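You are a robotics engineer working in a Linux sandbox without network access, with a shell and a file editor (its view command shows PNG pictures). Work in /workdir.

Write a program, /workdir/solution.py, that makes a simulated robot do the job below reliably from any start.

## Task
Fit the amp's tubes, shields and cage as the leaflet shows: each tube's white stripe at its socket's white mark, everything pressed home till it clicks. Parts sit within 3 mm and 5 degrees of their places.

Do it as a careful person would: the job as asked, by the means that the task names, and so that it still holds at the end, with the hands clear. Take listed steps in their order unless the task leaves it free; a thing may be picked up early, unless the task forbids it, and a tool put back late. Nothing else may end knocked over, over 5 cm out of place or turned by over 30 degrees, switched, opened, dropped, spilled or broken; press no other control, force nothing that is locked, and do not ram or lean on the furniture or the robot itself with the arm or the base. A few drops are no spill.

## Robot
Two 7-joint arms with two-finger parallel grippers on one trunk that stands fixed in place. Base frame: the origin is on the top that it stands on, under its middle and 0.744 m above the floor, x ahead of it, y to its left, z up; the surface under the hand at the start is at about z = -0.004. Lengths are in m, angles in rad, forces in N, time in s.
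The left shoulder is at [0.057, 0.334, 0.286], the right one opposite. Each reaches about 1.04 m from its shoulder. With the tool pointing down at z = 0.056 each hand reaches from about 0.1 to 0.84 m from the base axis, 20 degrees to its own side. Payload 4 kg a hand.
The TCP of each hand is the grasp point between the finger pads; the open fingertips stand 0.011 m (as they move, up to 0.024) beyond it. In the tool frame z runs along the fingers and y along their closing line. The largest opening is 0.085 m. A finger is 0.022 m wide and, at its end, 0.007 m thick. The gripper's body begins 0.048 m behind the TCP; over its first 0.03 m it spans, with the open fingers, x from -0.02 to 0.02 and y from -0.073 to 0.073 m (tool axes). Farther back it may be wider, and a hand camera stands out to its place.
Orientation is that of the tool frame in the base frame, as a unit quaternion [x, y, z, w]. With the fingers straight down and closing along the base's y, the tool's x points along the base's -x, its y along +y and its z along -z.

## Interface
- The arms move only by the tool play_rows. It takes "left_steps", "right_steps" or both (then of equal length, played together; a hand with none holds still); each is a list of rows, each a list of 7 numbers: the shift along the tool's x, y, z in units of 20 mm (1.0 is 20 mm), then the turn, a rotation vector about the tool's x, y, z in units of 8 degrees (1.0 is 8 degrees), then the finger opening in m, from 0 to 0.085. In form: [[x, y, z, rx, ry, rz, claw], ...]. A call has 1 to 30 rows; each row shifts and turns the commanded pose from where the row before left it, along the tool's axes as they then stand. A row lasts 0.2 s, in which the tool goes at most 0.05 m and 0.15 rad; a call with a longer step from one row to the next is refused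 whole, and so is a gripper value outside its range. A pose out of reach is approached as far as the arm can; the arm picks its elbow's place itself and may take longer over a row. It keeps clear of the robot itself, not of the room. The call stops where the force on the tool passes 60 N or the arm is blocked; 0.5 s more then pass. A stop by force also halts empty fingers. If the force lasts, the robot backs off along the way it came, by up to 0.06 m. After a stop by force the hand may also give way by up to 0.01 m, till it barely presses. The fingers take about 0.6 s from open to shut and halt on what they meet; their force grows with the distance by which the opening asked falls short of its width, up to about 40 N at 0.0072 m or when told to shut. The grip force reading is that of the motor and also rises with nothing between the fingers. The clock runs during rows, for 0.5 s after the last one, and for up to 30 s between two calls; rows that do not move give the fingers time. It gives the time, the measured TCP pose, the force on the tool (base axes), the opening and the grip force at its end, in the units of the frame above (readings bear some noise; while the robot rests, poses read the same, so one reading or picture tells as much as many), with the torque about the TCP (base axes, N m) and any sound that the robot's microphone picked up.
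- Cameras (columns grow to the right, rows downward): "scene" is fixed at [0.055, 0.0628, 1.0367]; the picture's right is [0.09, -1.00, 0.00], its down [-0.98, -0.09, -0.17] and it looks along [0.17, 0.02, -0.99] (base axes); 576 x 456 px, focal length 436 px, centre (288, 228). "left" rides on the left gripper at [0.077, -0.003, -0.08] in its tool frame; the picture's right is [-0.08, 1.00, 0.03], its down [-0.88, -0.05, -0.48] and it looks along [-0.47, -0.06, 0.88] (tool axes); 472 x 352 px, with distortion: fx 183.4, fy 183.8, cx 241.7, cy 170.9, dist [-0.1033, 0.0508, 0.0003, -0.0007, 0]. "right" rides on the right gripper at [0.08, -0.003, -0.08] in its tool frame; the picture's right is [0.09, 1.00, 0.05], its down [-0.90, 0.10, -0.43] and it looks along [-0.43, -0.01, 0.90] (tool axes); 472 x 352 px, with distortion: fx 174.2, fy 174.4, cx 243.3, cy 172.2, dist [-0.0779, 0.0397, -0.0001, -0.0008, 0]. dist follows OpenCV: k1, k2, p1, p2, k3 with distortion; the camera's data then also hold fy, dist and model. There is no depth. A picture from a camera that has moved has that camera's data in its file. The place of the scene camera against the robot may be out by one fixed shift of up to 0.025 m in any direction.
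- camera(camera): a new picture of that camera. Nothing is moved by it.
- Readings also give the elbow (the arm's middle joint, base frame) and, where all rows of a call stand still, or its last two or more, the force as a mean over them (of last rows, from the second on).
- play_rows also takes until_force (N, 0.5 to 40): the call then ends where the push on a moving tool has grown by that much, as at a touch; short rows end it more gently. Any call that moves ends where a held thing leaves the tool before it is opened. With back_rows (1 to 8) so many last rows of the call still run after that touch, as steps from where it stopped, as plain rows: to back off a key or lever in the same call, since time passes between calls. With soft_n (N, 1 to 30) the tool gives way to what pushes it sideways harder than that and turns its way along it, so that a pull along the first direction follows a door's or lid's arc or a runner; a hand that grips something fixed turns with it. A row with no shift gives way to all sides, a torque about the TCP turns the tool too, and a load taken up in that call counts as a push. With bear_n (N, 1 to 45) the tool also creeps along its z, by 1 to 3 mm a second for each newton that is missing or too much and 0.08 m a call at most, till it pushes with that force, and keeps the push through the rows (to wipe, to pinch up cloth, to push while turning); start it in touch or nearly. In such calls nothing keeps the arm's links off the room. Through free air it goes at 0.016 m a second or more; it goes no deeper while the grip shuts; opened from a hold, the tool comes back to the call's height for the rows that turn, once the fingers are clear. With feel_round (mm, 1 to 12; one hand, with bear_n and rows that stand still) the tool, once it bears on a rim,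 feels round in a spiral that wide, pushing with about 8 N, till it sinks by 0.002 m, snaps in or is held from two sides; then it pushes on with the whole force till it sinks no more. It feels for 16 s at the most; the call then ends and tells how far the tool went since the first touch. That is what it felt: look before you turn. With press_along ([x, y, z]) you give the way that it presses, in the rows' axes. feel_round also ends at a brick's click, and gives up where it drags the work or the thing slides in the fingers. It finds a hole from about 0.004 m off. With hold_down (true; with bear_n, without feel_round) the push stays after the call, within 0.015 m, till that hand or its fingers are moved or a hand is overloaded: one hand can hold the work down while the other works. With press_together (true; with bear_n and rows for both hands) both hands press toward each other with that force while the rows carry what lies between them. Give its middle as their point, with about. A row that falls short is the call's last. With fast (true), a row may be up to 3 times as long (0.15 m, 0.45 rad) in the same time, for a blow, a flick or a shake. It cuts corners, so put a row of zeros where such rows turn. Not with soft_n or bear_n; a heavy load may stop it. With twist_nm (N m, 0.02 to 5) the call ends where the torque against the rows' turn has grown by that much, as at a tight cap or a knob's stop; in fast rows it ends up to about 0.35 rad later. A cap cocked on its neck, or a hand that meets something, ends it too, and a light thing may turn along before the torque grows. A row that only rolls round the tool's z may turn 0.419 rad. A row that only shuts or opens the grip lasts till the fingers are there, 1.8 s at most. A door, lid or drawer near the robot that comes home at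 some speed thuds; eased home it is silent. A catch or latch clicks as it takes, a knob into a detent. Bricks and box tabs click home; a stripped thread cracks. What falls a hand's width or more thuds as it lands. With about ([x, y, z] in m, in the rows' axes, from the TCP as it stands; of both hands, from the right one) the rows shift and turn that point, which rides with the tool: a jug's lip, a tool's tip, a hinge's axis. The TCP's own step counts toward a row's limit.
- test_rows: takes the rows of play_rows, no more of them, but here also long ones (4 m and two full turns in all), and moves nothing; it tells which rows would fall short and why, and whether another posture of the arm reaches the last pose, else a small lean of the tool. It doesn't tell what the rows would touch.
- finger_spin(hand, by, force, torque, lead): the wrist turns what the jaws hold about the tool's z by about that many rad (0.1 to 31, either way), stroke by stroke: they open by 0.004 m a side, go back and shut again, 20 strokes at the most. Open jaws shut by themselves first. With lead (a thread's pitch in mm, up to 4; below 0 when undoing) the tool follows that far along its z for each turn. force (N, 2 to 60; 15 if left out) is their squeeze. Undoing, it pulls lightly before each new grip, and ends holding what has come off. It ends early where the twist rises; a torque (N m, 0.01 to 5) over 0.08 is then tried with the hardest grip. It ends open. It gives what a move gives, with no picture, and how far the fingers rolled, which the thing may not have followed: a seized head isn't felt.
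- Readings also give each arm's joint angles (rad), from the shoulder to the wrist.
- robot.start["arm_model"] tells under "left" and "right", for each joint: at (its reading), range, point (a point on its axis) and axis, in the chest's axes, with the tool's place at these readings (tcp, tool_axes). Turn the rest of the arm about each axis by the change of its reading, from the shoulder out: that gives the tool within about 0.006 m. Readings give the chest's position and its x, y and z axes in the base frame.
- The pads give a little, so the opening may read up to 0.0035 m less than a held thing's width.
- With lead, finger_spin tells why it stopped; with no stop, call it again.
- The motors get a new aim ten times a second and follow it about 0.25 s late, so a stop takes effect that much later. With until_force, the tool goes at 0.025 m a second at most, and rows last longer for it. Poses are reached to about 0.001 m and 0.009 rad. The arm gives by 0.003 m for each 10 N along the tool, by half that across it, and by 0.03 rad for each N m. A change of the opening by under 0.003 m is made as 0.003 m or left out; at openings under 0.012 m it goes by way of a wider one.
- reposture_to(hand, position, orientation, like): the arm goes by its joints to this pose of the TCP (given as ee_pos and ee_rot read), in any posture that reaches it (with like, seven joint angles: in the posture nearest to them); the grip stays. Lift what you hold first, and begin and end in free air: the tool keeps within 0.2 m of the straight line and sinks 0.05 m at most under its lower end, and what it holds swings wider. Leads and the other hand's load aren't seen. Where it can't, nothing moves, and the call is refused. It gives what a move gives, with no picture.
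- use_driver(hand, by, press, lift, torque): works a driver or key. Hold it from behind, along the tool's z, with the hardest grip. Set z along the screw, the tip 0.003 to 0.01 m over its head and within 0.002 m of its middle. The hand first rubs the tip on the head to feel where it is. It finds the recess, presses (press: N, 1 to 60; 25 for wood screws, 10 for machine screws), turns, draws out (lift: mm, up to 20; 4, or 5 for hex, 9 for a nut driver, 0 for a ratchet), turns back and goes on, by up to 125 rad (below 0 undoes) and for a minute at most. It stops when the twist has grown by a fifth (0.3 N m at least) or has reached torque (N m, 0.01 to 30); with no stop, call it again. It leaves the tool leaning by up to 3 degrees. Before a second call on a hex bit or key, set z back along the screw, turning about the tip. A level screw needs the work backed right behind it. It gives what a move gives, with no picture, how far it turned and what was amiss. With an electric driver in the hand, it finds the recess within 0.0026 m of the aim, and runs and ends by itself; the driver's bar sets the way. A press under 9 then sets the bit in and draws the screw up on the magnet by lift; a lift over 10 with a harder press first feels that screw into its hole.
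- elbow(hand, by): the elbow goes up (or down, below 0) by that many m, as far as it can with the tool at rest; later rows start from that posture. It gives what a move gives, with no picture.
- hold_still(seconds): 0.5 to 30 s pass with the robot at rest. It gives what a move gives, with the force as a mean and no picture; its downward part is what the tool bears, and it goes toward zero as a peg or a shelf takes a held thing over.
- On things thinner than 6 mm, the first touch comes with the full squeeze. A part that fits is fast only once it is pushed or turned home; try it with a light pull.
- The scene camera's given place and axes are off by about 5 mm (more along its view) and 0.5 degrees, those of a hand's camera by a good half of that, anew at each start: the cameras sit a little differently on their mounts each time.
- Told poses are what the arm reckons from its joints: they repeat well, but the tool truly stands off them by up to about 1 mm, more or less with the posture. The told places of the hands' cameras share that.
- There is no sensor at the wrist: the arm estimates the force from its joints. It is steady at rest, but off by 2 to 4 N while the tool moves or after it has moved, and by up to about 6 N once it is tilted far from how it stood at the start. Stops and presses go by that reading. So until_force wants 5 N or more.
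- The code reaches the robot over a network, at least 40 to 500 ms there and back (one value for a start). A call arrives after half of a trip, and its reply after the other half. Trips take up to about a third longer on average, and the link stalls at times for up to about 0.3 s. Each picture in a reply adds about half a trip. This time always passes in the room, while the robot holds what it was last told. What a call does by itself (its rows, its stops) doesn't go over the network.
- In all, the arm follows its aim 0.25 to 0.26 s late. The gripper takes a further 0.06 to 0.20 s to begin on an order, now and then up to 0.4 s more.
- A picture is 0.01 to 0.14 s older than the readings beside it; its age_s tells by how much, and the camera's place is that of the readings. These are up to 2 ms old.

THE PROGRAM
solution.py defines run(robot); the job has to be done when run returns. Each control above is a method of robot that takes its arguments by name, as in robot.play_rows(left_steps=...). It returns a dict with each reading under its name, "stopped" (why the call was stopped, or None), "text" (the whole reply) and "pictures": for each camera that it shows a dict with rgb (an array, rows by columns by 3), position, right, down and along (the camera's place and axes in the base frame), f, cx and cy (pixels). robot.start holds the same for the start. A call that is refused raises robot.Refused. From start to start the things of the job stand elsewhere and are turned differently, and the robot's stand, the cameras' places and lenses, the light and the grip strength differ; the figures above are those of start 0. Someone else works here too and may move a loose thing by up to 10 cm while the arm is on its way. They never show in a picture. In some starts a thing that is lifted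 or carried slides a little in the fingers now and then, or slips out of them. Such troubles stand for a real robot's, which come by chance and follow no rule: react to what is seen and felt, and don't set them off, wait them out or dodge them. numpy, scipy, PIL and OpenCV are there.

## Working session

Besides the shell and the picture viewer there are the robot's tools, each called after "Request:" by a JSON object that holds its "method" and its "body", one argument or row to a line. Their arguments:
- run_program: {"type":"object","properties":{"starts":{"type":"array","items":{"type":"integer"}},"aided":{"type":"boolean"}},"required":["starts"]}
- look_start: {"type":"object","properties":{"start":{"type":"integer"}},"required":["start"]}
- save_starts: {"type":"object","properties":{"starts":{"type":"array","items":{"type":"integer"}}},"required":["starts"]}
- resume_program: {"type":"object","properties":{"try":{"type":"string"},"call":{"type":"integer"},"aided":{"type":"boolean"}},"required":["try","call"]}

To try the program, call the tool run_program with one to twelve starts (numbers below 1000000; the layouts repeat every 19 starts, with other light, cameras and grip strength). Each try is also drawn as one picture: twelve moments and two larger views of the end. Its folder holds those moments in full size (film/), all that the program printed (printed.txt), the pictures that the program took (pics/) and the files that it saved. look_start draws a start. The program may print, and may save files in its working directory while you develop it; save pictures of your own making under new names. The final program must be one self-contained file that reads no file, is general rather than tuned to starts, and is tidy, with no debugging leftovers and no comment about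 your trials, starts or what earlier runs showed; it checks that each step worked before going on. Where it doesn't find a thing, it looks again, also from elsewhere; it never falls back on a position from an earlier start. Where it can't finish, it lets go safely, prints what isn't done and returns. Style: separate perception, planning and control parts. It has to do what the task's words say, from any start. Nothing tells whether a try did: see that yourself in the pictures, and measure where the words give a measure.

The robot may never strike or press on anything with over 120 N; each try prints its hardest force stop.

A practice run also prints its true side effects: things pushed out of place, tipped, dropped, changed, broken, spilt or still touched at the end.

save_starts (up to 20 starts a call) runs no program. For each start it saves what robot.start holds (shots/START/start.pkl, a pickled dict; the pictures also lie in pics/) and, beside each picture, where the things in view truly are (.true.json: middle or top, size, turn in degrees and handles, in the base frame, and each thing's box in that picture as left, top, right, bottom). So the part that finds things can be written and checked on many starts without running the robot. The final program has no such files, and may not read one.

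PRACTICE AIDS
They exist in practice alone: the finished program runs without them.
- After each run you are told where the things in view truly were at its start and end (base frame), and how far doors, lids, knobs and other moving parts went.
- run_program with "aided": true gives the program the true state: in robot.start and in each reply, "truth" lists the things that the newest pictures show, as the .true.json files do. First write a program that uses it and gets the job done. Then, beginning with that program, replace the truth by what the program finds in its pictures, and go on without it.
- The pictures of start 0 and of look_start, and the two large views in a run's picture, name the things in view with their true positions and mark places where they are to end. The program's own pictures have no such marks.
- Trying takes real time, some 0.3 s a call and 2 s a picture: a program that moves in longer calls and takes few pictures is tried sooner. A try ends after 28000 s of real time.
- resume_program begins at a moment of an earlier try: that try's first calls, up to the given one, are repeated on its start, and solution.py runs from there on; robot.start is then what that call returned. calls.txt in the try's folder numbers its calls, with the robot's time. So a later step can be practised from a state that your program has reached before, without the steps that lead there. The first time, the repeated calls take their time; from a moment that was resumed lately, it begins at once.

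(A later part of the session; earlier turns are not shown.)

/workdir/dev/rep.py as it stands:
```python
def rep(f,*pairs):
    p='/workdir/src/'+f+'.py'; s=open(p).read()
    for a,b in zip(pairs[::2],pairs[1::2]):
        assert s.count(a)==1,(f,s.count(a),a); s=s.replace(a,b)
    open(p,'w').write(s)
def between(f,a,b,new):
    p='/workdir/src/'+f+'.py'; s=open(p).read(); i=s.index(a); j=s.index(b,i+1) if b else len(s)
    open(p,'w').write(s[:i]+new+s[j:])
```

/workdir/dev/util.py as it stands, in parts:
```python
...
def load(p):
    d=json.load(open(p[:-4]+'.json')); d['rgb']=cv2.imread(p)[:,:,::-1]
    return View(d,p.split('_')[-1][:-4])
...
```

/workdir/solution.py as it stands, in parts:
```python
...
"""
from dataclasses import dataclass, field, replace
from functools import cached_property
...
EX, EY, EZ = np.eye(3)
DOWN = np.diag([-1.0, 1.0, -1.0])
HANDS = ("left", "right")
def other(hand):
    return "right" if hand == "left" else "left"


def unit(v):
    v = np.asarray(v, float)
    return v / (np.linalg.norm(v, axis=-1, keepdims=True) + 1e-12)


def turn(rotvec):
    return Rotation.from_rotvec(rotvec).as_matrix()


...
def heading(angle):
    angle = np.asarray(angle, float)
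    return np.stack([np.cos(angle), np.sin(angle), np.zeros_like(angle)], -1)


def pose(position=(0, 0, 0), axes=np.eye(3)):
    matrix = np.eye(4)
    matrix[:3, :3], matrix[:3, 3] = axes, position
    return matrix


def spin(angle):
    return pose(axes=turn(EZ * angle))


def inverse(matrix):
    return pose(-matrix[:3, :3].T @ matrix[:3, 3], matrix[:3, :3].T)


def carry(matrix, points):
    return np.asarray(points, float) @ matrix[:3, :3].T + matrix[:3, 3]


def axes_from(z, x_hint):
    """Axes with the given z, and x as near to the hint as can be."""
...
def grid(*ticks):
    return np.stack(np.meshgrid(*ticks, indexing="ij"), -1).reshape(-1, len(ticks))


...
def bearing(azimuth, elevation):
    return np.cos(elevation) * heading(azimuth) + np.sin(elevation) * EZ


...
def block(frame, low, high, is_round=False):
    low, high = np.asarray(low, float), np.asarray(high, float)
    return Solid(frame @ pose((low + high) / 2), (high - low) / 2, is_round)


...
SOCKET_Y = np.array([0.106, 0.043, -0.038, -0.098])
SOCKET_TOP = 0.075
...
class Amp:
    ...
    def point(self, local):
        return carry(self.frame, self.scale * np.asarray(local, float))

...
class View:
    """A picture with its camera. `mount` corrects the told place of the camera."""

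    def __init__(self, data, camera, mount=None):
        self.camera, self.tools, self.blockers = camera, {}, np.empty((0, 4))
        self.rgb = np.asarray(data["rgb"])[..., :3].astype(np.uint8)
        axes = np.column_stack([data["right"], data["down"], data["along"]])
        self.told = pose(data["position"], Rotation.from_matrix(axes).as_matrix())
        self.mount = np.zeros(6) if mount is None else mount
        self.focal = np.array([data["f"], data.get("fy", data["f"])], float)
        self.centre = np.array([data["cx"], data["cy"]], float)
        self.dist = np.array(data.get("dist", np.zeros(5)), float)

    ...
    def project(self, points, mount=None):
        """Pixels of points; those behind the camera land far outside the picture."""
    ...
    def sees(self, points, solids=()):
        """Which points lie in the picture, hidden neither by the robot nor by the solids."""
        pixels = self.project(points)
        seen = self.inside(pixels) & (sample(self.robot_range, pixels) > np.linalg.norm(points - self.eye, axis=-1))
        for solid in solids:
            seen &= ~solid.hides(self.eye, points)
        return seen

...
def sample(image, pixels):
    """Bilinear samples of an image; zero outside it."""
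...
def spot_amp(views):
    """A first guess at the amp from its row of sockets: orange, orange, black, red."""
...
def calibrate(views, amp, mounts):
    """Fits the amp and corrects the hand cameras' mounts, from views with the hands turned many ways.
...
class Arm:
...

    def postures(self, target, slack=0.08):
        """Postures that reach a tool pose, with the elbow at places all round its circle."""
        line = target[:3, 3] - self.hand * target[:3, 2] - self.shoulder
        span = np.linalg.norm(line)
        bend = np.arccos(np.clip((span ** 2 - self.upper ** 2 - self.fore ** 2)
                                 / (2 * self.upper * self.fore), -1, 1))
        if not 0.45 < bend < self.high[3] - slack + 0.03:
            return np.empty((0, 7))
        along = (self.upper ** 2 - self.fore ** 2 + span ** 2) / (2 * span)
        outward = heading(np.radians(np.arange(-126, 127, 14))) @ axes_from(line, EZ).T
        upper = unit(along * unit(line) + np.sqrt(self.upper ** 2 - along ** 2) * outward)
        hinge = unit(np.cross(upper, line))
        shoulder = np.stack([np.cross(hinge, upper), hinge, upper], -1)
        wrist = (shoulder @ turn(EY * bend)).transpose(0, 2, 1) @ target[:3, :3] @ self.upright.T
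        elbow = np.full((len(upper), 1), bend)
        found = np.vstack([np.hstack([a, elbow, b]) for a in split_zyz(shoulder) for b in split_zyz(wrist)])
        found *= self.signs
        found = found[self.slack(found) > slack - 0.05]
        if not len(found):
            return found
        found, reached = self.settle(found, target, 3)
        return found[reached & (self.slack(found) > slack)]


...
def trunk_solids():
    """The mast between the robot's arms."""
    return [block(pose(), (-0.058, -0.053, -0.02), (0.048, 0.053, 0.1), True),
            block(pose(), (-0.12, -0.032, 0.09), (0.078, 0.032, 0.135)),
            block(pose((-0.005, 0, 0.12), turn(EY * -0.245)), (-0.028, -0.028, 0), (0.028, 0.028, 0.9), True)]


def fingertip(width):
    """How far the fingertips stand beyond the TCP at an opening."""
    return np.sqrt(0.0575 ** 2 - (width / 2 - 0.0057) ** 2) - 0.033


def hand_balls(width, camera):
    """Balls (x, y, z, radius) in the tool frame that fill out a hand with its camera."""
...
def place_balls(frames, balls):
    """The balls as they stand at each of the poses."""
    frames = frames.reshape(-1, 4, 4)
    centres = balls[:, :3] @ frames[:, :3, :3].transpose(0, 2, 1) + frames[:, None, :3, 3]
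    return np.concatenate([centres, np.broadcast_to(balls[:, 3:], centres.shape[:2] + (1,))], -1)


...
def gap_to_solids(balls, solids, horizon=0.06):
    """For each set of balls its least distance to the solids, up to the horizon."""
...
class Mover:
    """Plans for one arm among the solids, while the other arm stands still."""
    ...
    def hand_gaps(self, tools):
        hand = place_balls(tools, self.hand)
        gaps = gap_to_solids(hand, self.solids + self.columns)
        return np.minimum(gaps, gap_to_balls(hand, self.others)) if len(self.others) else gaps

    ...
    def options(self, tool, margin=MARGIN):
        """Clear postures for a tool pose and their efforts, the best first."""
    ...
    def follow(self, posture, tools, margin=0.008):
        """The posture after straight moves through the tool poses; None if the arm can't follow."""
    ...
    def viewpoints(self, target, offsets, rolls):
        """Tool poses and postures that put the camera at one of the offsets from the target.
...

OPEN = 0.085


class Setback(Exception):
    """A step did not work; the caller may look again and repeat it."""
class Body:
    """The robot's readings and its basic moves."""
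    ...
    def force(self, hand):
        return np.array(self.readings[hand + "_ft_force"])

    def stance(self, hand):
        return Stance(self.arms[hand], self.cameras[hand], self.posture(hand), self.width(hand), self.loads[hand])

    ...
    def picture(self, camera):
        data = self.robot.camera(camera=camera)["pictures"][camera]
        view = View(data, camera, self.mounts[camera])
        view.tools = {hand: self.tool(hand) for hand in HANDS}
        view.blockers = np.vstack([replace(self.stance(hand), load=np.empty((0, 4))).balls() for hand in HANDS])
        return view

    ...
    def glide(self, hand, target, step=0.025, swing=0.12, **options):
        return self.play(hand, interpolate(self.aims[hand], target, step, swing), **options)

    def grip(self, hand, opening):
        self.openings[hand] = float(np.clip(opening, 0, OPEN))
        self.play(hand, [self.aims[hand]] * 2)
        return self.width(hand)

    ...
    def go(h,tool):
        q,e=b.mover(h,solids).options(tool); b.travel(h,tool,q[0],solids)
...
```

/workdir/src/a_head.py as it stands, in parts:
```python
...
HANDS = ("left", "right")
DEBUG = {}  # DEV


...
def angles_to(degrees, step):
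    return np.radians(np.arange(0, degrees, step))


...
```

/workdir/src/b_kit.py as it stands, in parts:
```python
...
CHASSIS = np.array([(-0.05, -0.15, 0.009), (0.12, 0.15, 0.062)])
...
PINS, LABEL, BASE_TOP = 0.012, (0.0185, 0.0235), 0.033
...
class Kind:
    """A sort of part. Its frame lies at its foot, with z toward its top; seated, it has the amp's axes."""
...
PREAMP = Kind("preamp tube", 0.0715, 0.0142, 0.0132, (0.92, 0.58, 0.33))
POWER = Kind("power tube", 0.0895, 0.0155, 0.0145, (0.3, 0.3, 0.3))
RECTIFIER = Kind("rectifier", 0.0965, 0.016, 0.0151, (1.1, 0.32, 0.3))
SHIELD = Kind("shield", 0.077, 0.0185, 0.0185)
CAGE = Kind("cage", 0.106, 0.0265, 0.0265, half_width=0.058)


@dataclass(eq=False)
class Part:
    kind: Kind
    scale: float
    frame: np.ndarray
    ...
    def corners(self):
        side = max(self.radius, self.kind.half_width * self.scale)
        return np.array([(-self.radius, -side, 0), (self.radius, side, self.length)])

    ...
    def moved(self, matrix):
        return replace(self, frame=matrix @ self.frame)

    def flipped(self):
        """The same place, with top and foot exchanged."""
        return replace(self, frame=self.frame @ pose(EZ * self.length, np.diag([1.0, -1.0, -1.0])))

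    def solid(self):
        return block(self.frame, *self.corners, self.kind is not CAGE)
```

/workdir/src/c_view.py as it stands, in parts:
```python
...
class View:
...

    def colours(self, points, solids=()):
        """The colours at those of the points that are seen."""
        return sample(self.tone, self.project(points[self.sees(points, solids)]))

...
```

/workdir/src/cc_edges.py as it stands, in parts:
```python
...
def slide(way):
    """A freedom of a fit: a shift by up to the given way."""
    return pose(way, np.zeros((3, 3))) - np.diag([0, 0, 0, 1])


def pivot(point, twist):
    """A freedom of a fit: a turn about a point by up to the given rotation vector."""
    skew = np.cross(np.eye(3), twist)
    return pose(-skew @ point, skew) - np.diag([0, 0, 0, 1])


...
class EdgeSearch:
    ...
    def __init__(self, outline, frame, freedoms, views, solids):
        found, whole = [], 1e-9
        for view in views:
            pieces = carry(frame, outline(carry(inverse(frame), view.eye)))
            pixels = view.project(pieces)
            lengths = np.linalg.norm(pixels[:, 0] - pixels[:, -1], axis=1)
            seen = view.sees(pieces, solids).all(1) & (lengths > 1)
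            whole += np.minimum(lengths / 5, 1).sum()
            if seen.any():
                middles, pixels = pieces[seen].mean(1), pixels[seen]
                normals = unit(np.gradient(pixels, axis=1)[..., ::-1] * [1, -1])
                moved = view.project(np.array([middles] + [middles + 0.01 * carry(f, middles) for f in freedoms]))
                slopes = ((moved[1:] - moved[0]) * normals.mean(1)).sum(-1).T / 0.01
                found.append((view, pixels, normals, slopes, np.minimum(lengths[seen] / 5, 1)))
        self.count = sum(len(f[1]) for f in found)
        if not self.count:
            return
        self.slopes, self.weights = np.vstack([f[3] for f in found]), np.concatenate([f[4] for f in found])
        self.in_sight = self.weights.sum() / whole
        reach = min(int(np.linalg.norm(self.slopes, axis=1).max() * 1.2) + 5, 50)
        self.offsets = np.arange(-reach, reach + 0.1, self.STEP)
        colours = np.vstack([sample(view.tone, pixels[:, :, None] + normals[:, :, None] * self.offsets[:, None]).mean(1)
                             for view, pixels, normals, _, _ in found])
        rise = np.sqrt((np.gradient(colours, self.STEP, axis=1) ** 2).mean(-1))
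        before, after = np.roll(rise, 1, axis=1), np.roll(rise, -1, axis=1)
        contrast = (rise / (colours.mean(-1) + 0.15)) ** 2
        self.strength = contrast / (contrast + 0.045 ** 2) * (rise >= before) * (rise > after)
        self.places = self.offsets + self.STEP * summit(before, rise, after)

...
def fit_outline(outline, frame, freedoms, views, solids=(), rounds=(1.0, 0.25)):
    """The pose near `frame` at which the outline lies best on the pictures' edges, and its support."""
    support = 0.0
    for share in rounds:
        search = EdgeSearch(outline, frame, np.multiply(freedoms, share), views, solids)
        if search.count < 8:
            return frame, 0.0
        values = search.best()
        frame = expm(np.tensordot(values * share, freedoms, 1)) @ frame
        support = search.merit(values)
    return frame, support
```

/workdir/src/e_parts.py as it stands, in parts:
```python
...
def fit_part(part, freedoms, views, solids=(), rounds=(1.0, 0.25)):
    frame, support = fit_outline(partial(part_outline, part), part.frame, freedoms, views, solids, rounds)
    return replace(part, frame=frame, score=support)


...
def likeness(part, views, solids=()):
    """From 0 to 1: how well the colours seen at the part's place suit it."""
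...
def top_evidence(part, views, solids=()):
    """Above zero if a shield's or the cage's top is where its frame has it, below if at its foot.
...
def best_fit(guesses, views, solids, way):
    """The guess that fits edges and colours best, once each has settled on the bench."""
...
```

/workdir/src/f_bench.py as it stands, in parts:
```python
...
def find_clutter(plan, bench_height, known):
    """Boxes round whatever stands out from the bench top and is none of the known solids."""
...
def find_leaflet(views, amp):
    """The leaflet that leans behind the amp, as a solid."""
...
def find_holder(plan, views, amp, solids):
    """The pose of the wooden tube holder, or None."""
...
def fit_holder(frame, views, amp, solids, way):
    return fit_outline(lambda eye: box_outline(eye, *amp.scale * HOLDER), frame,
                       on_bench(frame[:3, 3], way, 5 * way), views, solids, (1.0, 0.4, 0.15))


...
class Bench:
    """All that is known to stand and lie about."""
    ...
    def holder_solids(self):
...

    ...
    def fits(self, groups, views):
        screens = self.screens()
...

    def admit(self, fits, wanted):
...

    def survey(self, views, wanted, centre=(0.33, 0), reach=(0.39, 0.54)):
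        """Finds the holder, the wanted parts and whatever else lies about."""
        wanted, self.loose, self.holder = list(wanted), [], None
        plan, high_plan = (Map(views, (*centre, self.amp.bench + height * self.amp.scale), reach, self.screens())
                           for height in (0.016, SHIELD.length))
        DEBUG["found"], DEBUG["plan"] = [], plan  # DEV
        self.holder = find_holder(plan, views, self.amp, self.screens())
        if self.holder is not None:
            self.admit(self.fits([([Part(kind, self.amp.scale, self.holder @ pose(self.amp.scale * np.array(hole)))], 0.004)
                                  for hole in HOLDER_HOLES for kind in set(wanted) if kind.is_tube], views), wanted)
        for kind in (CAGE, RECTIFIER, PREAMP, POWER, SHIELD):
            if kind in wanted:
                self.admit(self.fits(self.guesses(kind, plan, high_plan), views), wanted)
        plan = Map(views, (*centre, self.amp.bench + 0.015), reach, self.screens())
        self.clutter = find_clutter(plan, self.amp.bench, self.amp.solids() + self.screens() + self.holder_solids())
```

```bash
cd /workdir && cat > src/g_held.py <<'E'
# ======================================================================================
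# Perception: parts in a hand, and the tubes' stripes
# ======================================================================================

def fit_held(part, hand, views, way=0.008):
    """A held part, given and returned in the tool frame. It may have slid and turned between the pads."""
    pads = EZ * 0.012
    freedoms = [slide(EX * way), slide(EZ * way), pivot(pads, EY * 20 * way), slide(EY * 0.0015), pivot(pads, EX * 0.04)]
    if part.kind is CAGE or abs(part.axis[2]) < 0.9:
        freedoms.append(pivot(pads, EZ * 0.04))
    return fit_part(part, freedoms, [view.seen_from(hand) for view in views], (), (1.0, 0.4, 0.15))


def stripe_angle(part, views, solids=()):
    """The angle about the tube's axis from its x to the white stripe; None if it isn't seen.

    A highlight on the base looks like the stripe but moves with the viewpoint, so each spot counts
    with the lesser of what its two best views show.
    """
    angles = angles_to(360, 1)
    places = grid(angles, (0.0145, 0.016, 0.026, 0.0275, 0.029, 0.0305))
    points = part.point((part.kind.radius + 0.0006) * heading(places[:, 0]) + places[:, 1:] * EZ).reshape(360, -1, 3)
    facing, ridges = [], []
    for view in views:
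        white = np.median(sample(view.tone, view.project(points)).min(-1), axis=1)
        white = np.log(ndimage.uniform_filter1d(white, 7, mode="wrap") + 0.1)
        ridges.append(ndimage.uniform_filter1d(white, 9, mode="wrap") - np.maximum(np.roll(white, 17), np.roll(white, -17)))
        toward = unit(carry(inverse(part.frame), view.eye) * [1, 1, 0])
        facing.append(np.where(view.sees(points, solids).all(1), heading(angles) @ toward, 0))
    order = np.argsort(facing, axis=0)[-2:]
    weights, best = (np.take_along_axis(np.array(values), order, 0) for values in (facing, ridges))
    evidence = np.where(weights.min(0) > 0.35, best.min(0), 0)
    peak = int(evidence.argmax())
    DEBUG["stripe"] = evidence[peak], np.roll(evidence, -peak)[20:-20].max()  # DEV
    if evidence[peak] < 0.15:
        return None
    near = np.arange(peak - 12, peak + 13)
    masses = [np.maximum(ridges[k][near % 360] - 0.4 * ridges[k][near % 360].max(), 0) for k in order[:, peak]]
    DEBUG["stripes"] = [np.average(near, weights=mass) for mass in masses], weights[:, peak]  # DEV
    return np.radians(np.average([np.average(near, weights=mass) for mass in masses], weights=weights[:, peak] ** 4))
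E
cat > src/p_grasp.py <<'E'
# ======================================================================================
# Planning: grasps, handovers and seats
# ======================================================================================

OPEN = 0.085
TOP_GRIP = 0.028
CAGE_WALL = 0.003


@dataclass
class Grasp:
    """A tool pose with the jaws' opening before they shut and the width that they should then hold."""
    tool: np.ndarray
    opening: float
    width: float
    cost: float = 0.0
    hand: str = None
    posture: np.ndarray = None

    @property
    def approach(self):
        return self.tool @ pose(EZ * -0.07)


def is_top_hold(part):
    """Whether a part, given in the tool frame, is held by its top."""
    return part.axis[2] < -0.85


def jaws_at(tips, forward, closing, width):
    """Both tool poses that put the middle between the fingertips at a point."""
    tool = pose(tips - forward * fingertip(width), axes_from(forward, np.cross(closing, forward)))
    return tool, tool @ spin(np.pi)


def top_grasps(part, rolls):
    width = 2 * part.kind.top_radius * part.scale
    tips = carry(part.frame, EZ * (part.length - TOP_GRIP))
    for roll in [0.0] if part.kind is CAGE else rolls:
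        for tool in jaws_at(tips, -part.axis, part.frame[:3, :3] @ heading(roll), width):
            for play, cost in ((0.022, 0), (0.01, 0.6)):
                yield Grasp(tool, width + play, width, cost)


def side_grasps(part):
    """Grasps across a round part that leave its top free for the other hand."""
    down = axes_from(part.axis, -EZ)[:, 0]
    highest = part.length - TOP_GRIP - 0.016
    for height, roll, pitch, depth in grid((0.017, 0.0225, 0.029, 0.046), (0, 12, -12, 24, -24, 36, -36),
                                           (-30, -15, 0, 15, 30, 45, 60), (0.01, 0.007, 0.0045)):
        if height * part.scale > highest:
            continue
        width = 2 * part.scale * (part.kind.radius if height < 0.04 else part.kind.top_radius)
        across = turn(part.axis * np.radians(roll)) @ down
        forward = np.cos(np.radians(pitch)) * across + np.sin(np.radians(pitch)) * part.axis
        cost = abs(roll) / 30 + abs(pitch - 5) / 40 + 20 * abs(height - 0.0225) + 250 * (0.01 - depth)
        for tool in jaws_at(part.point(EZ * height) + depth * forward, forward, np.cross(across, part.axis), width):
            camera_in_way = 0.7 * (tool[:3, 0] @ part.axis > 0)
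            for play, tight in ((0.018, 0), (0.009, 0.4), (0.004, 1.2)):
                yield Grasp(tool, width + play, width, cost + camera_in_way + tight)


def wall_grasps(cage):
    """Pinches of a wall at the cage's open end, the inner finger passing under the next wall's edge."""
    half = cage.corners[1]
    for up, side in ((EX, EY), (-EX, EY), (EY, EX), (-EY, EX)):
        for sign, pitch in grid((-1, 1), np.radians((35, 45, 60, 90))):
            forward, under = np.sin(pitch) * EZ - np.cos(pitch) * up, -np.cos(pitch) * EZ - np.sin(pitch) * up
            corner = up * (half - CAGE_WALL) + sign * side * (half - CAGE_WALL / 2)
            tips = corner + 0.0145 * under + 0.029 * cage.scale * forward
            for tool in jaws_at(tips, forward, side, CAGE_WALL):
                cost = abs(pitch - 0.8) + 0.3 * (tool[:3, 0] @ under < 0)
                yield Grasp(cage.frame @ tool, 0.022, CAGE_WALL, cost)


def clear_grasps(part, solids, camera):
    """The grasps of a part on the bench for which the hand has room, the best first."""
    if part.axis[2] > 0.9:
        grasps = top_grasps(part, angles_to(180, 15))
    else:
        grasps = wall_grasps(part) if part.kind is CAGE else side_grasps(part)
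    groups, clear = {}, []
    for grasp in grasps:
        if grasp.tool[2, 2] < -0.45:
            groups.setdefault(grasp.opening, []).append(grasp)
    for opening, group in groups.items():
        tools, balls = np.array([grasp.tool for grasp in group]), hand_balls(opening, camera[:3, 3])
        gaps = np.min([gap_to_solids(place_balls(tools @ pose(EZ * -back), balls), solids, 0.01)
                       for back in (-0.001, 0.015, 0.04, 0.07)], axis=0)
        clear += [replace(grasp, cost=grasp.cost + 500 * max(0.0035 - gap, 0))
                  for grasp, gap in zip(group, gaps) if gap > 0.0008]
    return sorted(clear, key=lambda grasp: grasp.cost)


def reachable(mover, tools, tries=3):
    """The best posture for the first tool pose from which the arm can follow the others, and its effort."""
    postures, efforts = mover.options(tools[0])
    for posture, effort in list(zip(postures, efforts))[:tries]:
        if len(tools) == 1 or mover.follow(posture, tools[1:]) is not None:
            return posture, effort
    return None, np.inf


def plan_pick(part, movers):
    """The best grasp of a part on the bench with one of the arms, or None."""
    best, tried = None, set()
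    for rank, (hand, mover) in enumerate(movers.items()):
        for grasp in clear_grasps(part, mover.solids + mover.columns, mover.stance.camera):
            bearing_key = (hand, *np.round(grasp.tool[:3, :3], 2).ravel())
            if best is not None and grasp.cost + rank > best.cost - 0.3:
                break
            if bearing_key not in tried:
                tried.add(bearing_key)
                posture, effort = reachable(mover, [grasp.approach, grasp.tool, pose(EZ * 0.07) @ grasp.tool])
                cost = grasp.cost + rank + 0.15 * effort
                if posture is not None and (best is None or cost < best.cost):
                    best = replace(grasp, cost=cost, hand=hand, posture=posture)
    return best


def part_balls(part):
    """Balls that cover a part."""
    if part.kind is CAGE:
        centres, radius = part.point(grid([0], np.linspace(-0.042, 0.042, 4), np.linspace(0.016, 0.09, 4))), 0.033
    else:
        centres, radius = part.point(grid([0], [0], np.linspace(0.01, part.kind.length - 0.01, 5))), part.radius + 0.002
    return np.column_stack([centres, np.full(len(centres), radius)])


def receiving_grasps(part, giver_tool):
    """Top grasps of a held part; jaws that cross the giver's straighten it and come first."""
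    closing = part.frame[:3, :3].T @ giver_tool[:3, 1]
    grasps = top_grasps(part, np.arctan2(closing[1], closing[0]) + np.array([np.pi / 2, 0]))
    return [replace(grasp, cost=abs(grasp.tool[:3, 1] @ giver_tool[:3, 1])) for grasp in grasps if not grasp.cost]


def plan_receipt(part, giver, taker, solids):
    """How the taker gets at the top of the part that the giver holds as it stands, or None."""
    giver_tool = giver.arm.forward(giver.posture)[2][0]
    mover = Mover(replace(taker, width=2 * part.radius + 0.022), replace(giver, load=np.empty((0, 4))), solids)
    found = []
    for grasp in receiving_grasps(part, giver_tool):
        if mover.hand_gaps(np.array([grasp.tool, grasp.approach])).min() > 0.002:
            posture, effort = reachable(mover, [grasp.approach, grasp.tool], 2)
            if posture is not None:
                found.append(replace(grasp, cost=grasp.cost + 0.3 * effort, posture=posture))
    return min(found, key=lambda grasp: grasp.cost, default=None)


def plan_handovers(held, giver, taker, solids, bench_height):
    """Tool poses and postures in which the giver can offer its part: low, and in front of the amp."""
    side = np.sign(taker.arm.shoulder[1])
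    mover, offers = Mover(giver, taker, solids), []
    for x, y, z, azimuth, elevation, roll in grid((0.21, 0.27, 0.33), (-0.16, -0.08, 0), (0.15, 0.21, 0.28),
                                                  (90, 65), (10, 40, 70), (0, 40, -40, 90, -90)):
        axis = bearing(side * np.radians(azimuth), np.radians(elevation))
        axes = axes_from(axis, -EZ) @ turn(EZ * np.radians(roll)) @ axes_from(held.axis, EZ).T
        tool = pose([x, side * y, bench_height + z] - axes @ held.middle, axes)
        offers.append((8 * x + 10 * z + abs(roll) / 60 + abs(elevation - 25) / 60, tool))
    gaps = mover.hand_gaps(np.array([tool for _, tool in offers]))
    for _, tool in sorted((offer for offer, gap in zip(offers, gaps) if gap > 0.03), key=lambda offer: offer[0]):
        part = held.moved(tool)
        reach = next(top_grasps(part, [0.0]))
        if not (giver.arm.has_room_for(tool @ pose(EZ * -0.06)) and taker.arm.has_room_for(reach.approach)):
            continue
        body = np.array([(0, 0, -back, 0.075) for back in (0.08, 0.16, 0.24)])
        if gap_to_solids(place_balls(reach.tool, body), solids)[0] < 0.01:
            continue
        posture, _ = reachable(mover, [tool, tool @ pose(EZ * -0.06)], 2)
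        if posture is not None and plan_receipt(part, replace(giver, posture=posture), taker, solids):
            yield tool, posture


def plan_showings(held, holder, watcher, solids, bench_height):
    """Poses in which the holder can turn its part a full turn, upright, before the watcher's camera.

    Yields the holder's tool pose and posture, the way to turn, and the watcher's tool pose and posture.
    """
    side, mover = np.sign(watcher.arm.shoulder[1]), Mover(holder, watcher, solids)
    way = -1.0 if holder.posture[6] > 0 else 1.0
    distance = 0.21 if held.kind is CAGE else 0.145
    offsets = [(distance + more) * bearing(side * np.radians(azimuth), np.radians(elevation))
               for more, elevation, azimuth in grid((0, 0.025), (12, 0, 25), (60, 80, 40, 100))]
    for z, x, y in grid((0.1, 0.15, 0.2), (0.21, 0.26), (-0.08, -0.14, 0)):
        foot = np.array([x, side * y, bench_height + z])
        tool = pose(foot + EZ * held.frame[2, 3], DOWN)
        turning = np.array([tool @ spin(angle) for angle in angles_to(360, 30)])
        postures, _ = mover.options(tool)
        if mover.hand_gaps(turning).min() < 0.02 or not len(postures):
            continue
        posture = np.append(postures[0][:6], -2.6 * way)
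        tool = tool @ spin(holder.arm.signs[6] * (posture[6] - postures[0][6]))
        wide = mover.hand[mover.hand[:, 3] > 0.009]
        sweep = np.vstack([replace(holder, posture=posture).balls(), place_balls(turning, wide).reshape(-1, 4)])
        for view in Mover(watcher, holder, solids, sweep).viewpoints(foot + EZ * 0.025, offsets, range(0, 360, 30))[:1]:
            yield tool, posture, way * holder.arm.signs[6], view


def plan_placing(held, frames, rise, mover):
    """The tool pose that puts a held part at one of the frames, and the posture for a rise above it."""
    found = []
    for frame in frames:
        tool = frame @ inverse(held.frame)
        above = pose(EZ * rise) @ tool
        if mover.hand_gaps(above[None])[0] > 0.003:
            posture, effort = reachable(mover, [above, pose(EZ * -0.012) @ tool])
            if posture is not None:
                found.append((effort, tool, posture))
    return min(found, key=lambda option: option[0])[1:] if found else None
E
cat > src/t_job.py <<'E'
# ======================================================================================
# The job
# ======================================================================================

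def overhead(distance):
    """Camera offsets: straight above if the arm gets there, else leaning."""
    return [distance * EZ, (distance + 0.04) * EZ] + [
        distance * bearing(azimuth, np.radians(elevation)) / np.sin(np.radians(elevation))
        for elevation in (70, 50) for azimuth in angles_to(360, 90)]


def aslant(distance, azimuth, elevation):
    """Camera offsets near a bearing, which is given in degrees."""
    return [(distance + more) * bearing(np.radians(azimuth + aside), np.radians(elevation + higher))
            for more, higher in ((0, 0), (0.03, 12)) for aside in (0, 25, -25)]


class Job:
    def __init__(self, robot):
        self.body, self.bench = Body(robot), None
        self.steps, self.held = list(STEPS), {}
        self.is_surveyed = False

    # ---- getting about

    def solids(self, without=None, headroom=0.04):
        return unknown_room() if self.bench is None else room(self.bench, headroom) + self.bench.solids(without)

    def travel(self, hand, tool, posture):
        self.body.travel(hand, tool, posture, self.solids())

    def look(self, hand, target, offsets, **options):
        """A list with the picture of a target, empty if the hand can't get a view of it."""
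        view = self.body.look(hand, target, offsets, options.pop("solids", self.solids()), **options)
        return [] if view is None else [view]

    def park(self, hand):
        place = np.array([0.38, 0.4 if hand == "left" else -0.4, 0.36])
        if np.linalg.norm(self.body.tool(hand)[:3, 3] - place) < 0.01:
            return
        mover = self.body.mover(hand, self.solids())
        tools = [pose(place, DOWN) @ spin(angle) for angle in angles_to(360, 90)]
        (posture, _), tool = min(((reachable(mover, [tool]), tool) for tool in tools), key=lambda o: o[0][1])
        if posture is None:
            raise Setback(f"the {hand} arm can't get out of the way")
        self.travel(hand, tool, posture)

    def hands_for(self, point):
        return HANDS if point[1] > 0 else HANDS[::-1]

    # ---- finding things

    def find_amp(self):
        """Finds the amp and the leaflet, and calibrates the hand cameras on the sockets."""
        self.bench, views, amp = None, [], None
        for hand in HANDS:
            self.park(hand)
        for hand, y in (("left", 0.0), ("left", 0.15), ("right", -0.15), ("right", 0.0)):
            self.park(other(hand))
            views += self.look(hand, (0.4, y, 0.05), aslant(0.42, 180, 75))
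            if (amp := spot_amp(views[-1:])) is not None:
                break
        else:
            raise Setback("the amp is not in sight")
        for hand, side in zip(HANDS, (1, -1)):
            self.park(other(hand))
            for y, azimuth in ((0.05, 180), (0.22, 170)):
                views += self.look(hand, amp.point([0.2, side * y, 0.1]), aslant(0.42, side * azimuth, 55))
        if (leaflet := find_leaflet(views, amp)) is None:
            raise Setback("the leaflet is not in sight")
        self.bench, close = Bench(amp, leaflet), []
        solids = self.solids(headroom=0.105)
        for hand, side in (("right", -1), ("left", 1)):
            self.park(other(hand))
            for y, azimuth, elevation, rolls in CALIBRATION_VIEWS:
                offsets = [distance * bearing(np.radians(side * azimuth), np.radians(elevation))
                           for distance in (0.17, 0.195, 0.22)]
                close += self.look(hand, amp.point([0, side * y, SOCKET_TOP]), offsets, solids=solids, rolls=rolls)
        if (amp := calibrate(close, amp, self.body.mounts)) is None:
            raise Setback("the sockets are not seen well enough")
        self.bench = Bench(amp, find_leaflet(views, amp) or leaflet)
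        note("amp", amp=amp, leaflet=self.bench.leaflet, views=views + close, mounts=self.body.mounts, support=DEBUG["leaflet"])  # DEV

    def survey(self):
        """Looks over the whole bench for the parts that are still to be fitted."""
        bench, views = self.bench, []
        wanted = [kind for kind, _ in self.steps]
        for shift in (0.0, 0.065):
            places = grid(np.arange(0.13, 0.6, 0.13) - shift, np.arange(-0.35, 0.43, 0.14) - shift, [bench.amp.bench])
            places[:, 1] += bench.amp.frame[1, 3] / 2
            places = [place for place in places if bench.leaflet.distance(place + 0.05 * EZ) > 0]
            for hand in HANDS:
                self.park(other(hand))
                for place in sorted((p for p in places if self.hands_for(p)[0] == hand), key=lambda p: abs(p[1])):
                    views += self.look(hand, place, overhead(0.26), solids=self.solids(headroom=0.115))
            bench.locate_holder(views)
            if bench.holder is not None and wanted[0].is_tube:
                views += self.look_at_holder()
            bench.survey(views, wanted)
            note("survey", bench=bench, views=views, wanted=wanted, found=[(p.kind.name, round(p.score, 2), p.middle) for p in bench.loose])  # DEV
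            if len(bench.loose) == len(wanted):
                break
        self.is_surveyed = True

    def look_at_holder(self):
        holder, views = self.bench.holder, []
        hand = self.hands_for(holder[:3, 3])[0]
        self.park(other(hand))
        along = np.degrees(np.arctan2(holder[1, 0], holder[0, 0]))
        for azimuth, x in ((90, 0.05), (90, -0.05), (-90, 0)):
            views += self.look(hand, carry(holder, [x, 0, 0.05]), aslant(0.25, along + azimuth, 48),
                               solids=self.solids(headroom=0.115))
        return views

    def examine(self, part):
        """Fits a loose part anew from close by, and finds which end is its top."""
        bench, views = self.bench, []
        distance = 0.21 if part.kind is CAGE else 0.17
        along = np.degrees(np.arctan2(part.axis[1], part.axis[0]))
        bearings = (0, 180, 90) if part.kind is SHIELD else (45, 165, 285)
        screens = bench.screens(part)
        for hand in self.hands_for(part.middle):
            self.park(other(hand))
            for offsets in [overhead(distance)] + [aslant(distance, along + azimuth, 52) for azimuth in bearings]:
                views += self.look(hand, part.middle, offsets)
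            if len(views) > 2:
                break
        found = refine(part, views, screens)
        note("examine", part=part, found=found, views=views, screens=screens, score=found.score, ends=DEBUG.get("ends"))  # DEV
        if found.score < FOUND:
            self.is_surveyed = False
            raise Setback(f"the {part.kind.name} is not where it was seen")
        part.frame, part.score = found.frame, found.score
        bench.refit_near(part, views)

    # ---- handling parts

    def hold(self, hand, part):
        """Notes what a hand holds, in its tool frame."""
        self.held = {} if part is None else {hand: part}
        self.body.loads = {name: part_balls(part) if name in self.held else np.empty((0, 4)) for name in HANDS}

    def shut_on(self, hand, grasp):
        width = self.body.grip(hand, 0)
        note("shut", hand=hand, width=width, expected=grasp.width)  # DEV
        return max(grasp.width - 0.0045, 0.0008) < width < grasp.width + 0.004

    def reach_in(self, hand, grasp):
        """Moves open jaws from the approach round a part and shuts them; backs out if that fails."""
        body = self.body
        stopped = (body.glide(hand, grasp.approach) or body.glide(hand, grasp.tool @ pose(EZ * -0.04))
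                   or body.glide(hand, grasp.tool, 0.004, until_force=9))
        if stopped or not self.shut_on(hand, grasp):
            body.grip(hand, grasp.opening)
            body.glide(hand, grasp.approach)
            raise Setback(f"the {hand} hand did not get its grip ({stopped or 'wrong width'})")

    def pick(self, kind):
        body, bench = self.body, self.bench
        if not self.is_surveyed or kind not in [part.kind for part in bench.loose]:
            self.survey()
        choices = [part for part in bench.loose if part.kind is kind]
        if not choices:
            raise Setback(f"no {kind.name} is in sight")
        part = min(choices, key=lambda p: min([g.cost for g in clear_grasps(p, self.solids(p, 0), body.cameras["left"])], default=9) - 3 * p.score)
        for _ in range(8):
            self.examine(part)
            grasp = plan_pick(part, {hand: Mover(body.stance(hand), body.stance(other(hand)), self.solids(part, 0), np.empty((0, 4)))
                                     for hand in self.hands_for(part.middle)})
            note("grasp", grasp=grasp, cost=grasp and grasp.cost, bench=bench, part=part)  # DEV
            if grasp is not None:
                break
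            self.make_room(part)
        else:
            raise Setback(f"there is no room to grasp the {kind.name}")
        hand = grasp.hand
        self.park(other(hand))
        body.grip(hand, grasp.opening)
        self.travel(hand, grasp.approach, grasp.posture)
        self.confirm(part, hand)
        self.reach_in(hand, grasp)
        bench.loose.remove(part)
        self.hold(hand, part.moved(inverse(grasp.tool)))
        if stopped := body.glide(hand, pose(EZ * 0.07) @ grasp.tool, 0.012):
            raise Setback(f"lifting the {kind.name} was stopped: {stopped}")

    def confirm(self, part, hand):
        """A last look, in case the part has been moved meanwhile."""
        view = self.body.picture(hand)
        seen = best_fit([part], [view], self.bench.screens(part), 0.004)
        note("confirm", part=part, found=seen, views=[view], score=seen.score, shift=seen.middle - part.middle)  # DEV
        if seen.score < 0.3 * part.score or np.linalg.norm(seen.middle - part.middle) > 0.004:
            raise Setback(f"the {part.kind.name} has moved")

    def make_room(self, part):
        raise Setback("no room")

    def hand_over(self, giver):
        """Passes the held part to the other hand, which takes it by its top."""
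        body, taker, held = self.body, other(giver), self.held[giver]
        self.park(taker)
        body.grip(taker, OPEN)
        offer = next(plan_handovers(held, body.stance(giver), body.stance(taker), self.solids(), self.bench.amp.bench), None)
        if offer is None:
            raise Setback("the hands find no place to meet")
        self.travel(giver, *offer)
        part = held.moved(body.tool(giver))
        views = [body.picture(giver)]
        round_axis = axes_from(part.axis, body.tool(giver)[:3, 2])
        distance = 0.24 if part.kind is CAGE else 0.17
        for sign in (1, -1):
            views += self.look(taker, part.middle, [distance * round_axis @ bearing(sign * np.radians(azimuth), np.radians(elevation))
                                                   for elevation, azimuth in grid((35, 50, 65), (60, 90, 30))])
        for attempt in range(2):
            found = fit_held(held, giver, views)
            note("offer", hand=giver, part=held, found=found, views=views, score=found.score, shift=found.middle - held.middle, at=part.middle, axis=part.axis)  # DEV
            if found.score > 0.15:
                held = found
                self.hold(giver, held)
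            if attempt == 0:
                grasp = plan_receipt(held.moved(body.tool(giver)), body.stance(giver), body.stance(taker), self.solids())
                if grasp is None:
                    raise Setback(f"the {taker} hand can't get at the top of the {held.kind.name}")
                in_part = inverse(body.tool(giver) @ held.frame) @ grasp.tool
                self.travel(taker, grasp.approach, grasp.posture)
                views += [body.picture(taker)]
        part = held.moved(body.tool(giver))
        grasp = replace(grasp, tool=part.frame @ in_part)
        body.grip(taker, grasp.opening)
        self.reach_in(taker, grasp)
        body.grip(giver, body.width(giver) + 0.018)
        self.hold(taker, part.moved(inverse(body.tool(taker))))
        body.glide(giver, body.aims[giver] @ pose(EZ * -0.06), 0.012)
        self.park(giver)
        body.grip(giver, OPEN)

    def inspect(self, hand):
        """Turns the held part before the other hand's camera to measure how it is held."""
        body, watcher, held = self.body, other(hand), self.held[hand]
        self.park(watcher)
        body.grip(watcher, OPEN)
        showing = next(plan_showings(held, body.stance(hand), body.stance(watcher), self.solids(), self.bench.amp.bench), None)
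        if showing is None:
            raise Setback(f"there is no room to look at the {held.kind.name}")
        tool, posture, way, viewpoint = showing
        self.travel(hand, tool, posture)
        self.travel(watcher, *viewpoint)
        views = [body.picture(watcher)]
        for angle in angles_to(360, 60)[1:]:
            if stopped := body.glide(hand, tool @ spin(way * angle), swing=0.3):
                raise Setback(f"turning the {held.kind.name} was stopped: {stopped}")
            views.append(body.picture(watcher))
        found = fit_held(held, hand, views)
        stripe = stripe_angle(found, [view.seen_from(hand) for view in views]) if held.kind.is_tube else np.pi
        note("inspect", hand=hand, part=held, found=found, views=views + [body.picture(hand)], score=found.score, foot=found.frame[:3, 3], axis=found.axis, stripe=stripe, ev=DEBUG.get("stripe"), st=DEBUG.get("stripes"), at=tool[:3, 3])  # DEV
        self.park(watcher)
        if found.score < 0.2 or stripe is None:
            raise Setback(f"the {held.kind.name} is not seen well in the hand")
        self.hold(hand, replace(found, frame=found.frame @ spin(stripe - np.pi)))

    def insert(self, hand, seat):
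        """Lowers the held part onto its seat, presses it home and lets go."""
        body, held = self.body, self.held[hand]
        turns = angles_to(360, 30 if held.kind is SHIELD else 180 if held.kind is CAGE else 360)
        covered = [part.length for part in self.bench.seated if seat.solid().distance(part.middle) < 0]
        rise = max(covered, default=0.03) + 0.03
        placing = plan_placing(held, [seat.frame @ spin(angle) for angle in turns], rise, body.mover(hand, self.solids()))
        if placing is None:
            raise Setback(f"the {hand} arm can't reach the seat of the {held.kind.name}")
        tool, posture = placing
        above = pose(EZ * rise) @ tool
        self.travel(hand, above, posture)
        note("hover", hand=hand, part=held, views=[body.picture(hand)], seat=seat, expect=held.moved(body.tool(hand)).middle)  # DEV
        body.sounds.clear()
        tool = self.lower(hand, tool, rise, held.kind)
        is_home = tool is not None and self.press(hand, tool)
        if not is_home:
            body.glide(hand, above, 0.01)
            raise Setback(f"the {held.kind.name} did not click home")
        body.grip(hand, body.width(hand) + 0.009)
        self.hold(hand, None)
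        self.bench.seated.append(seat)
        body.glide(hand, pose(EZ * 0.07) @ body.aims[hand], 0.012)
        body.grip(hand, OPEN)

    def lower(self, hand, tool, rise, kind):
        """Feels the way down to a tool pose, trying spots round it. Gives the pose that went in, or None."""
        body = self.body
        body.glide(hand, pose(EZ * (rise - 0.02)) @ tool, 0.01)
        spots = [np.zeros(3), *0.0016 * heading(angles_to(360, 60)), *0.003 * heading(angles_to(360, 30))]
        for spot in spots:
            aim = pose(spot) @ tool
            height = body.tool(hand)[2, 3] - tool[2, 3]
            body.glide(hand, pose(EZ * height) @ aim)
            stopped = body.glide(hand, pose(EZ * -0.002) @ aim, 0.003, until_force=7)
            height = body.tool(hand)[2, 3] - tool[2, 3]
            note("lower", spot=spot, height=height, stopped=stopped, force=body.force(hand), sounds=list(body.sounds), off=body.tool(hand)[:3, 3] - aim[:3, 3])  # DEV
            if body.sounds or height < (0.003 if kind is CAGE else 0.0055):
                return aim
            body.glide(hand, pose(EZ * (height + 0.003)) @ aim)
        return None

    def press(self, hand, tool):
        """Pushes down harder step by step until the part clicks, then eases off. Tells if it clicked."""
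        body = self.body
        touch = body.tool(hand)[2, 3] - tool[2, 3]
        rest = body.force(hand)[2]
        for depth in np.arange(0.002, 0.026, 0.002):
            if body.sounds or body.force(hand)[2] > 46:
                break
            stopped = body.glide(hand, pose(EZ * (touch - depth)) @ tool)
            note("press", depth=depth, height=body.tool(hand)[2, 3] - tool[2, 3], force=body.force(hand), stopped=stopped, sounds=list(body.sounds))  # DEV
        body.glide(hand, pose(EZ * (body.tool(hand)[2, 3] - tool[2, 3])) @ tool)
        return bool(body.sounds)

    def verify(self, hand, seat):
        amp, views = self.bench.amp, []
        front = np.degrees(np.arctan2(-amp.frame[1, 0], -amp.frame[0, 0]))
        for aside in (-30, 30):
            views += self.look(hand, seat.point(EZ * 0.03), aslant(0.18 if seat.kind is not CAGE else 0.24, front + aside, 48))
        freedoms = [slide(0.003 * way) for way in (EX, EY, 2 * EZ)]
        found = fit_part(seat, freedoms, views, self.bench.screens(seat))
        stripe = stripe_angle(found, views, self.bench.screens(seat)) if seat.kind.is_tube else None
        note("verify", part=seat, found=found, views=views, score=found.score, shift=found.middle - seat.middle, stripe=stripe and np.degrees(stripe) - 180, seat=seat.middle)  # DEV

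    def fit(self, kind, place):
        seat = Part(kind, self.bench.amp.scale, pose(self.bench.amp.point(place), self.bench.amp.frame[:3, :3]))
        if not self.held:
            self.pick(kind)
        (hand, held), = self.held.items()
        if not is_top_hold(held):
            self.hand_over(hand)
            hand = other(hand)
        self.inspect(hand)
        self.insert(hand, seat)
        self.steps.pop(0)
        self.verify(hand, seat)

    def recover(self):
        for hand in list(self.held):
            if self.body.grip(hand, 0) < 0.0008:
                self.hold(hand, None)
                self.is_surveyed = False
        for hand in HANDS:
            if hand not in self.held:
                self.body.grip(hand, OPEN)

    def work(self):
        if self.bench is None:
            self.find_amp()
        setbacks = 0
        while self.steps and setbacks < 4:
            checkpoint(self)  # DEV
            try:
                self.fit(*self.steps[0])
                setbacks = 0
            except Setback as setback:
                print(f"Setback: {setback}")
                note("setback", text=str(setback))  # DEV
                setbacks += 1
                self.recover()
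        for hand in HANDS:
            self.park(hand)
        print("left:", [kind.name for kind, _ in self.steps])


def run(robot):
    Job(robot).work()
E
cd dev && python3 - <<'E'
from rep import *
rep('r_body','OPEN = 0.085\n\n\n','')
rep('a_head','from dataclasses','from copy import copy\nfrom dataclasses','DEBUG = {}  # DEV','DEBUG = {}  # DEV\nnote = checkpoint = lambda *a, **k: None  # DEV')
rep('c_view','''    def colours(''','''    def seen_from(self, hand):
        """The same view in the frame of a hand's tool as that stood."""
        view = copy(self)
        view.tone, view.robot_range = self.tone, self.robot_range
        view.told = inverse(self.tools[hand]) @ self.told
        view.drift = 0.0 if hand == self.camera else 1.5
        return view

    def colours(''','''        self.rgb = np''','''        self.drift = 0.0
        self.rgb = np''','''corrects the told place of the camera."""''','''corrects the told place of the camera.

    `drift` is how many pixels the whole picture may be off against the frame that it is used in.
    """''')
rep('cc_edges','''                found.append((view''','''                if any(view.drift for view in views):
                    slopes = np.hstack([slopes, view.drift * normals.mean(1)])
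                found.append((view''','np.tensordot(values * share,','np.tensordot(values[:len(freedoms)] * share,')
rep('m_arm','''    def postures(self''','''    def bend(self, target):
        """The elbow's angle for a tool pose."""
        span = np.linalg.norm(target[:3, 3] - self.hand * target[:3, 2] - self.shoulder)
        return np.arccos(np.clip((span ** 2 - self.upper ** 2 - self.fore ** 2) / (2 * self.upper * self.fore), -1, 1))

    def has_room_for(self, target):
        return 0.45 < self.bend(target) < self.high[3] - 0.05

    def postures(self''','''        span = np.linalg.norm(line)
        bend = np.arccos(np.clip((span ** 2 - self.upper ** 2 - self.fore ** 2)
                                 / (2 * self.upper * self.fore), -1, 1))
        if not 0.45 < bend < self.high[3] - slack + 0.03:''','''        span, bend = np.linalg.norm(line), self.bend(target)
        if not self.has_room_for(target):''')
rep('b_kit','''half_width=0.058)
''','''half_width=0.058)

# The leaflet's steps: each part and where its foot sits in the amp's frame.
STEPS = [(kind, (0, y, SOCKET_TOP - PINS)) for kind, y in zip((PREAMP, PREAMP, POWER, RECTIFIER), SOCKET_Y)]
STEPS += [(SHIELD, (0, y, CHASSIS[1, 2])) for y in SOCKET_Y[:2]]
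STEPS += [(CAGE, (0, SOCKET_Y[2:].mean(), CHASSIS[1, 2]))]
''')
rep('n_world','''def fingertip(''','''def unknown_room():
    """What to keep clear of before anything has been seen."""
    return trunk_solids() + [block(pose(), (-1, -2, -1), (2, 2, 0.15)), block(pose(), (0.45, -2, -1), (2, 2, 0.29)),
                             block(pose(), (0.64, -2, -1), (2, 2, 2))]


def room(bench, headroom):
    """The bench top with headroom over it, the wall behind the leaflet, and the unseen sides."""
    page = bench.leaflet
    foot = pose(carry(page.frame, page.half * [-1, 0, -1]), axes_from(EZ, page.frame[:3, 0]))
    return [block(pose(), (-1, -2, -1), (2, 2, bench.amp.bench + headroom)), block(foot, (0.21, -2, -1), (2, 2, 2)),
            block(pose(), (0.4, 0.53, -1), (2, 2, 0.29)), block(pose(), (-1, 0.56, -1), (2, 2, 0.08)),
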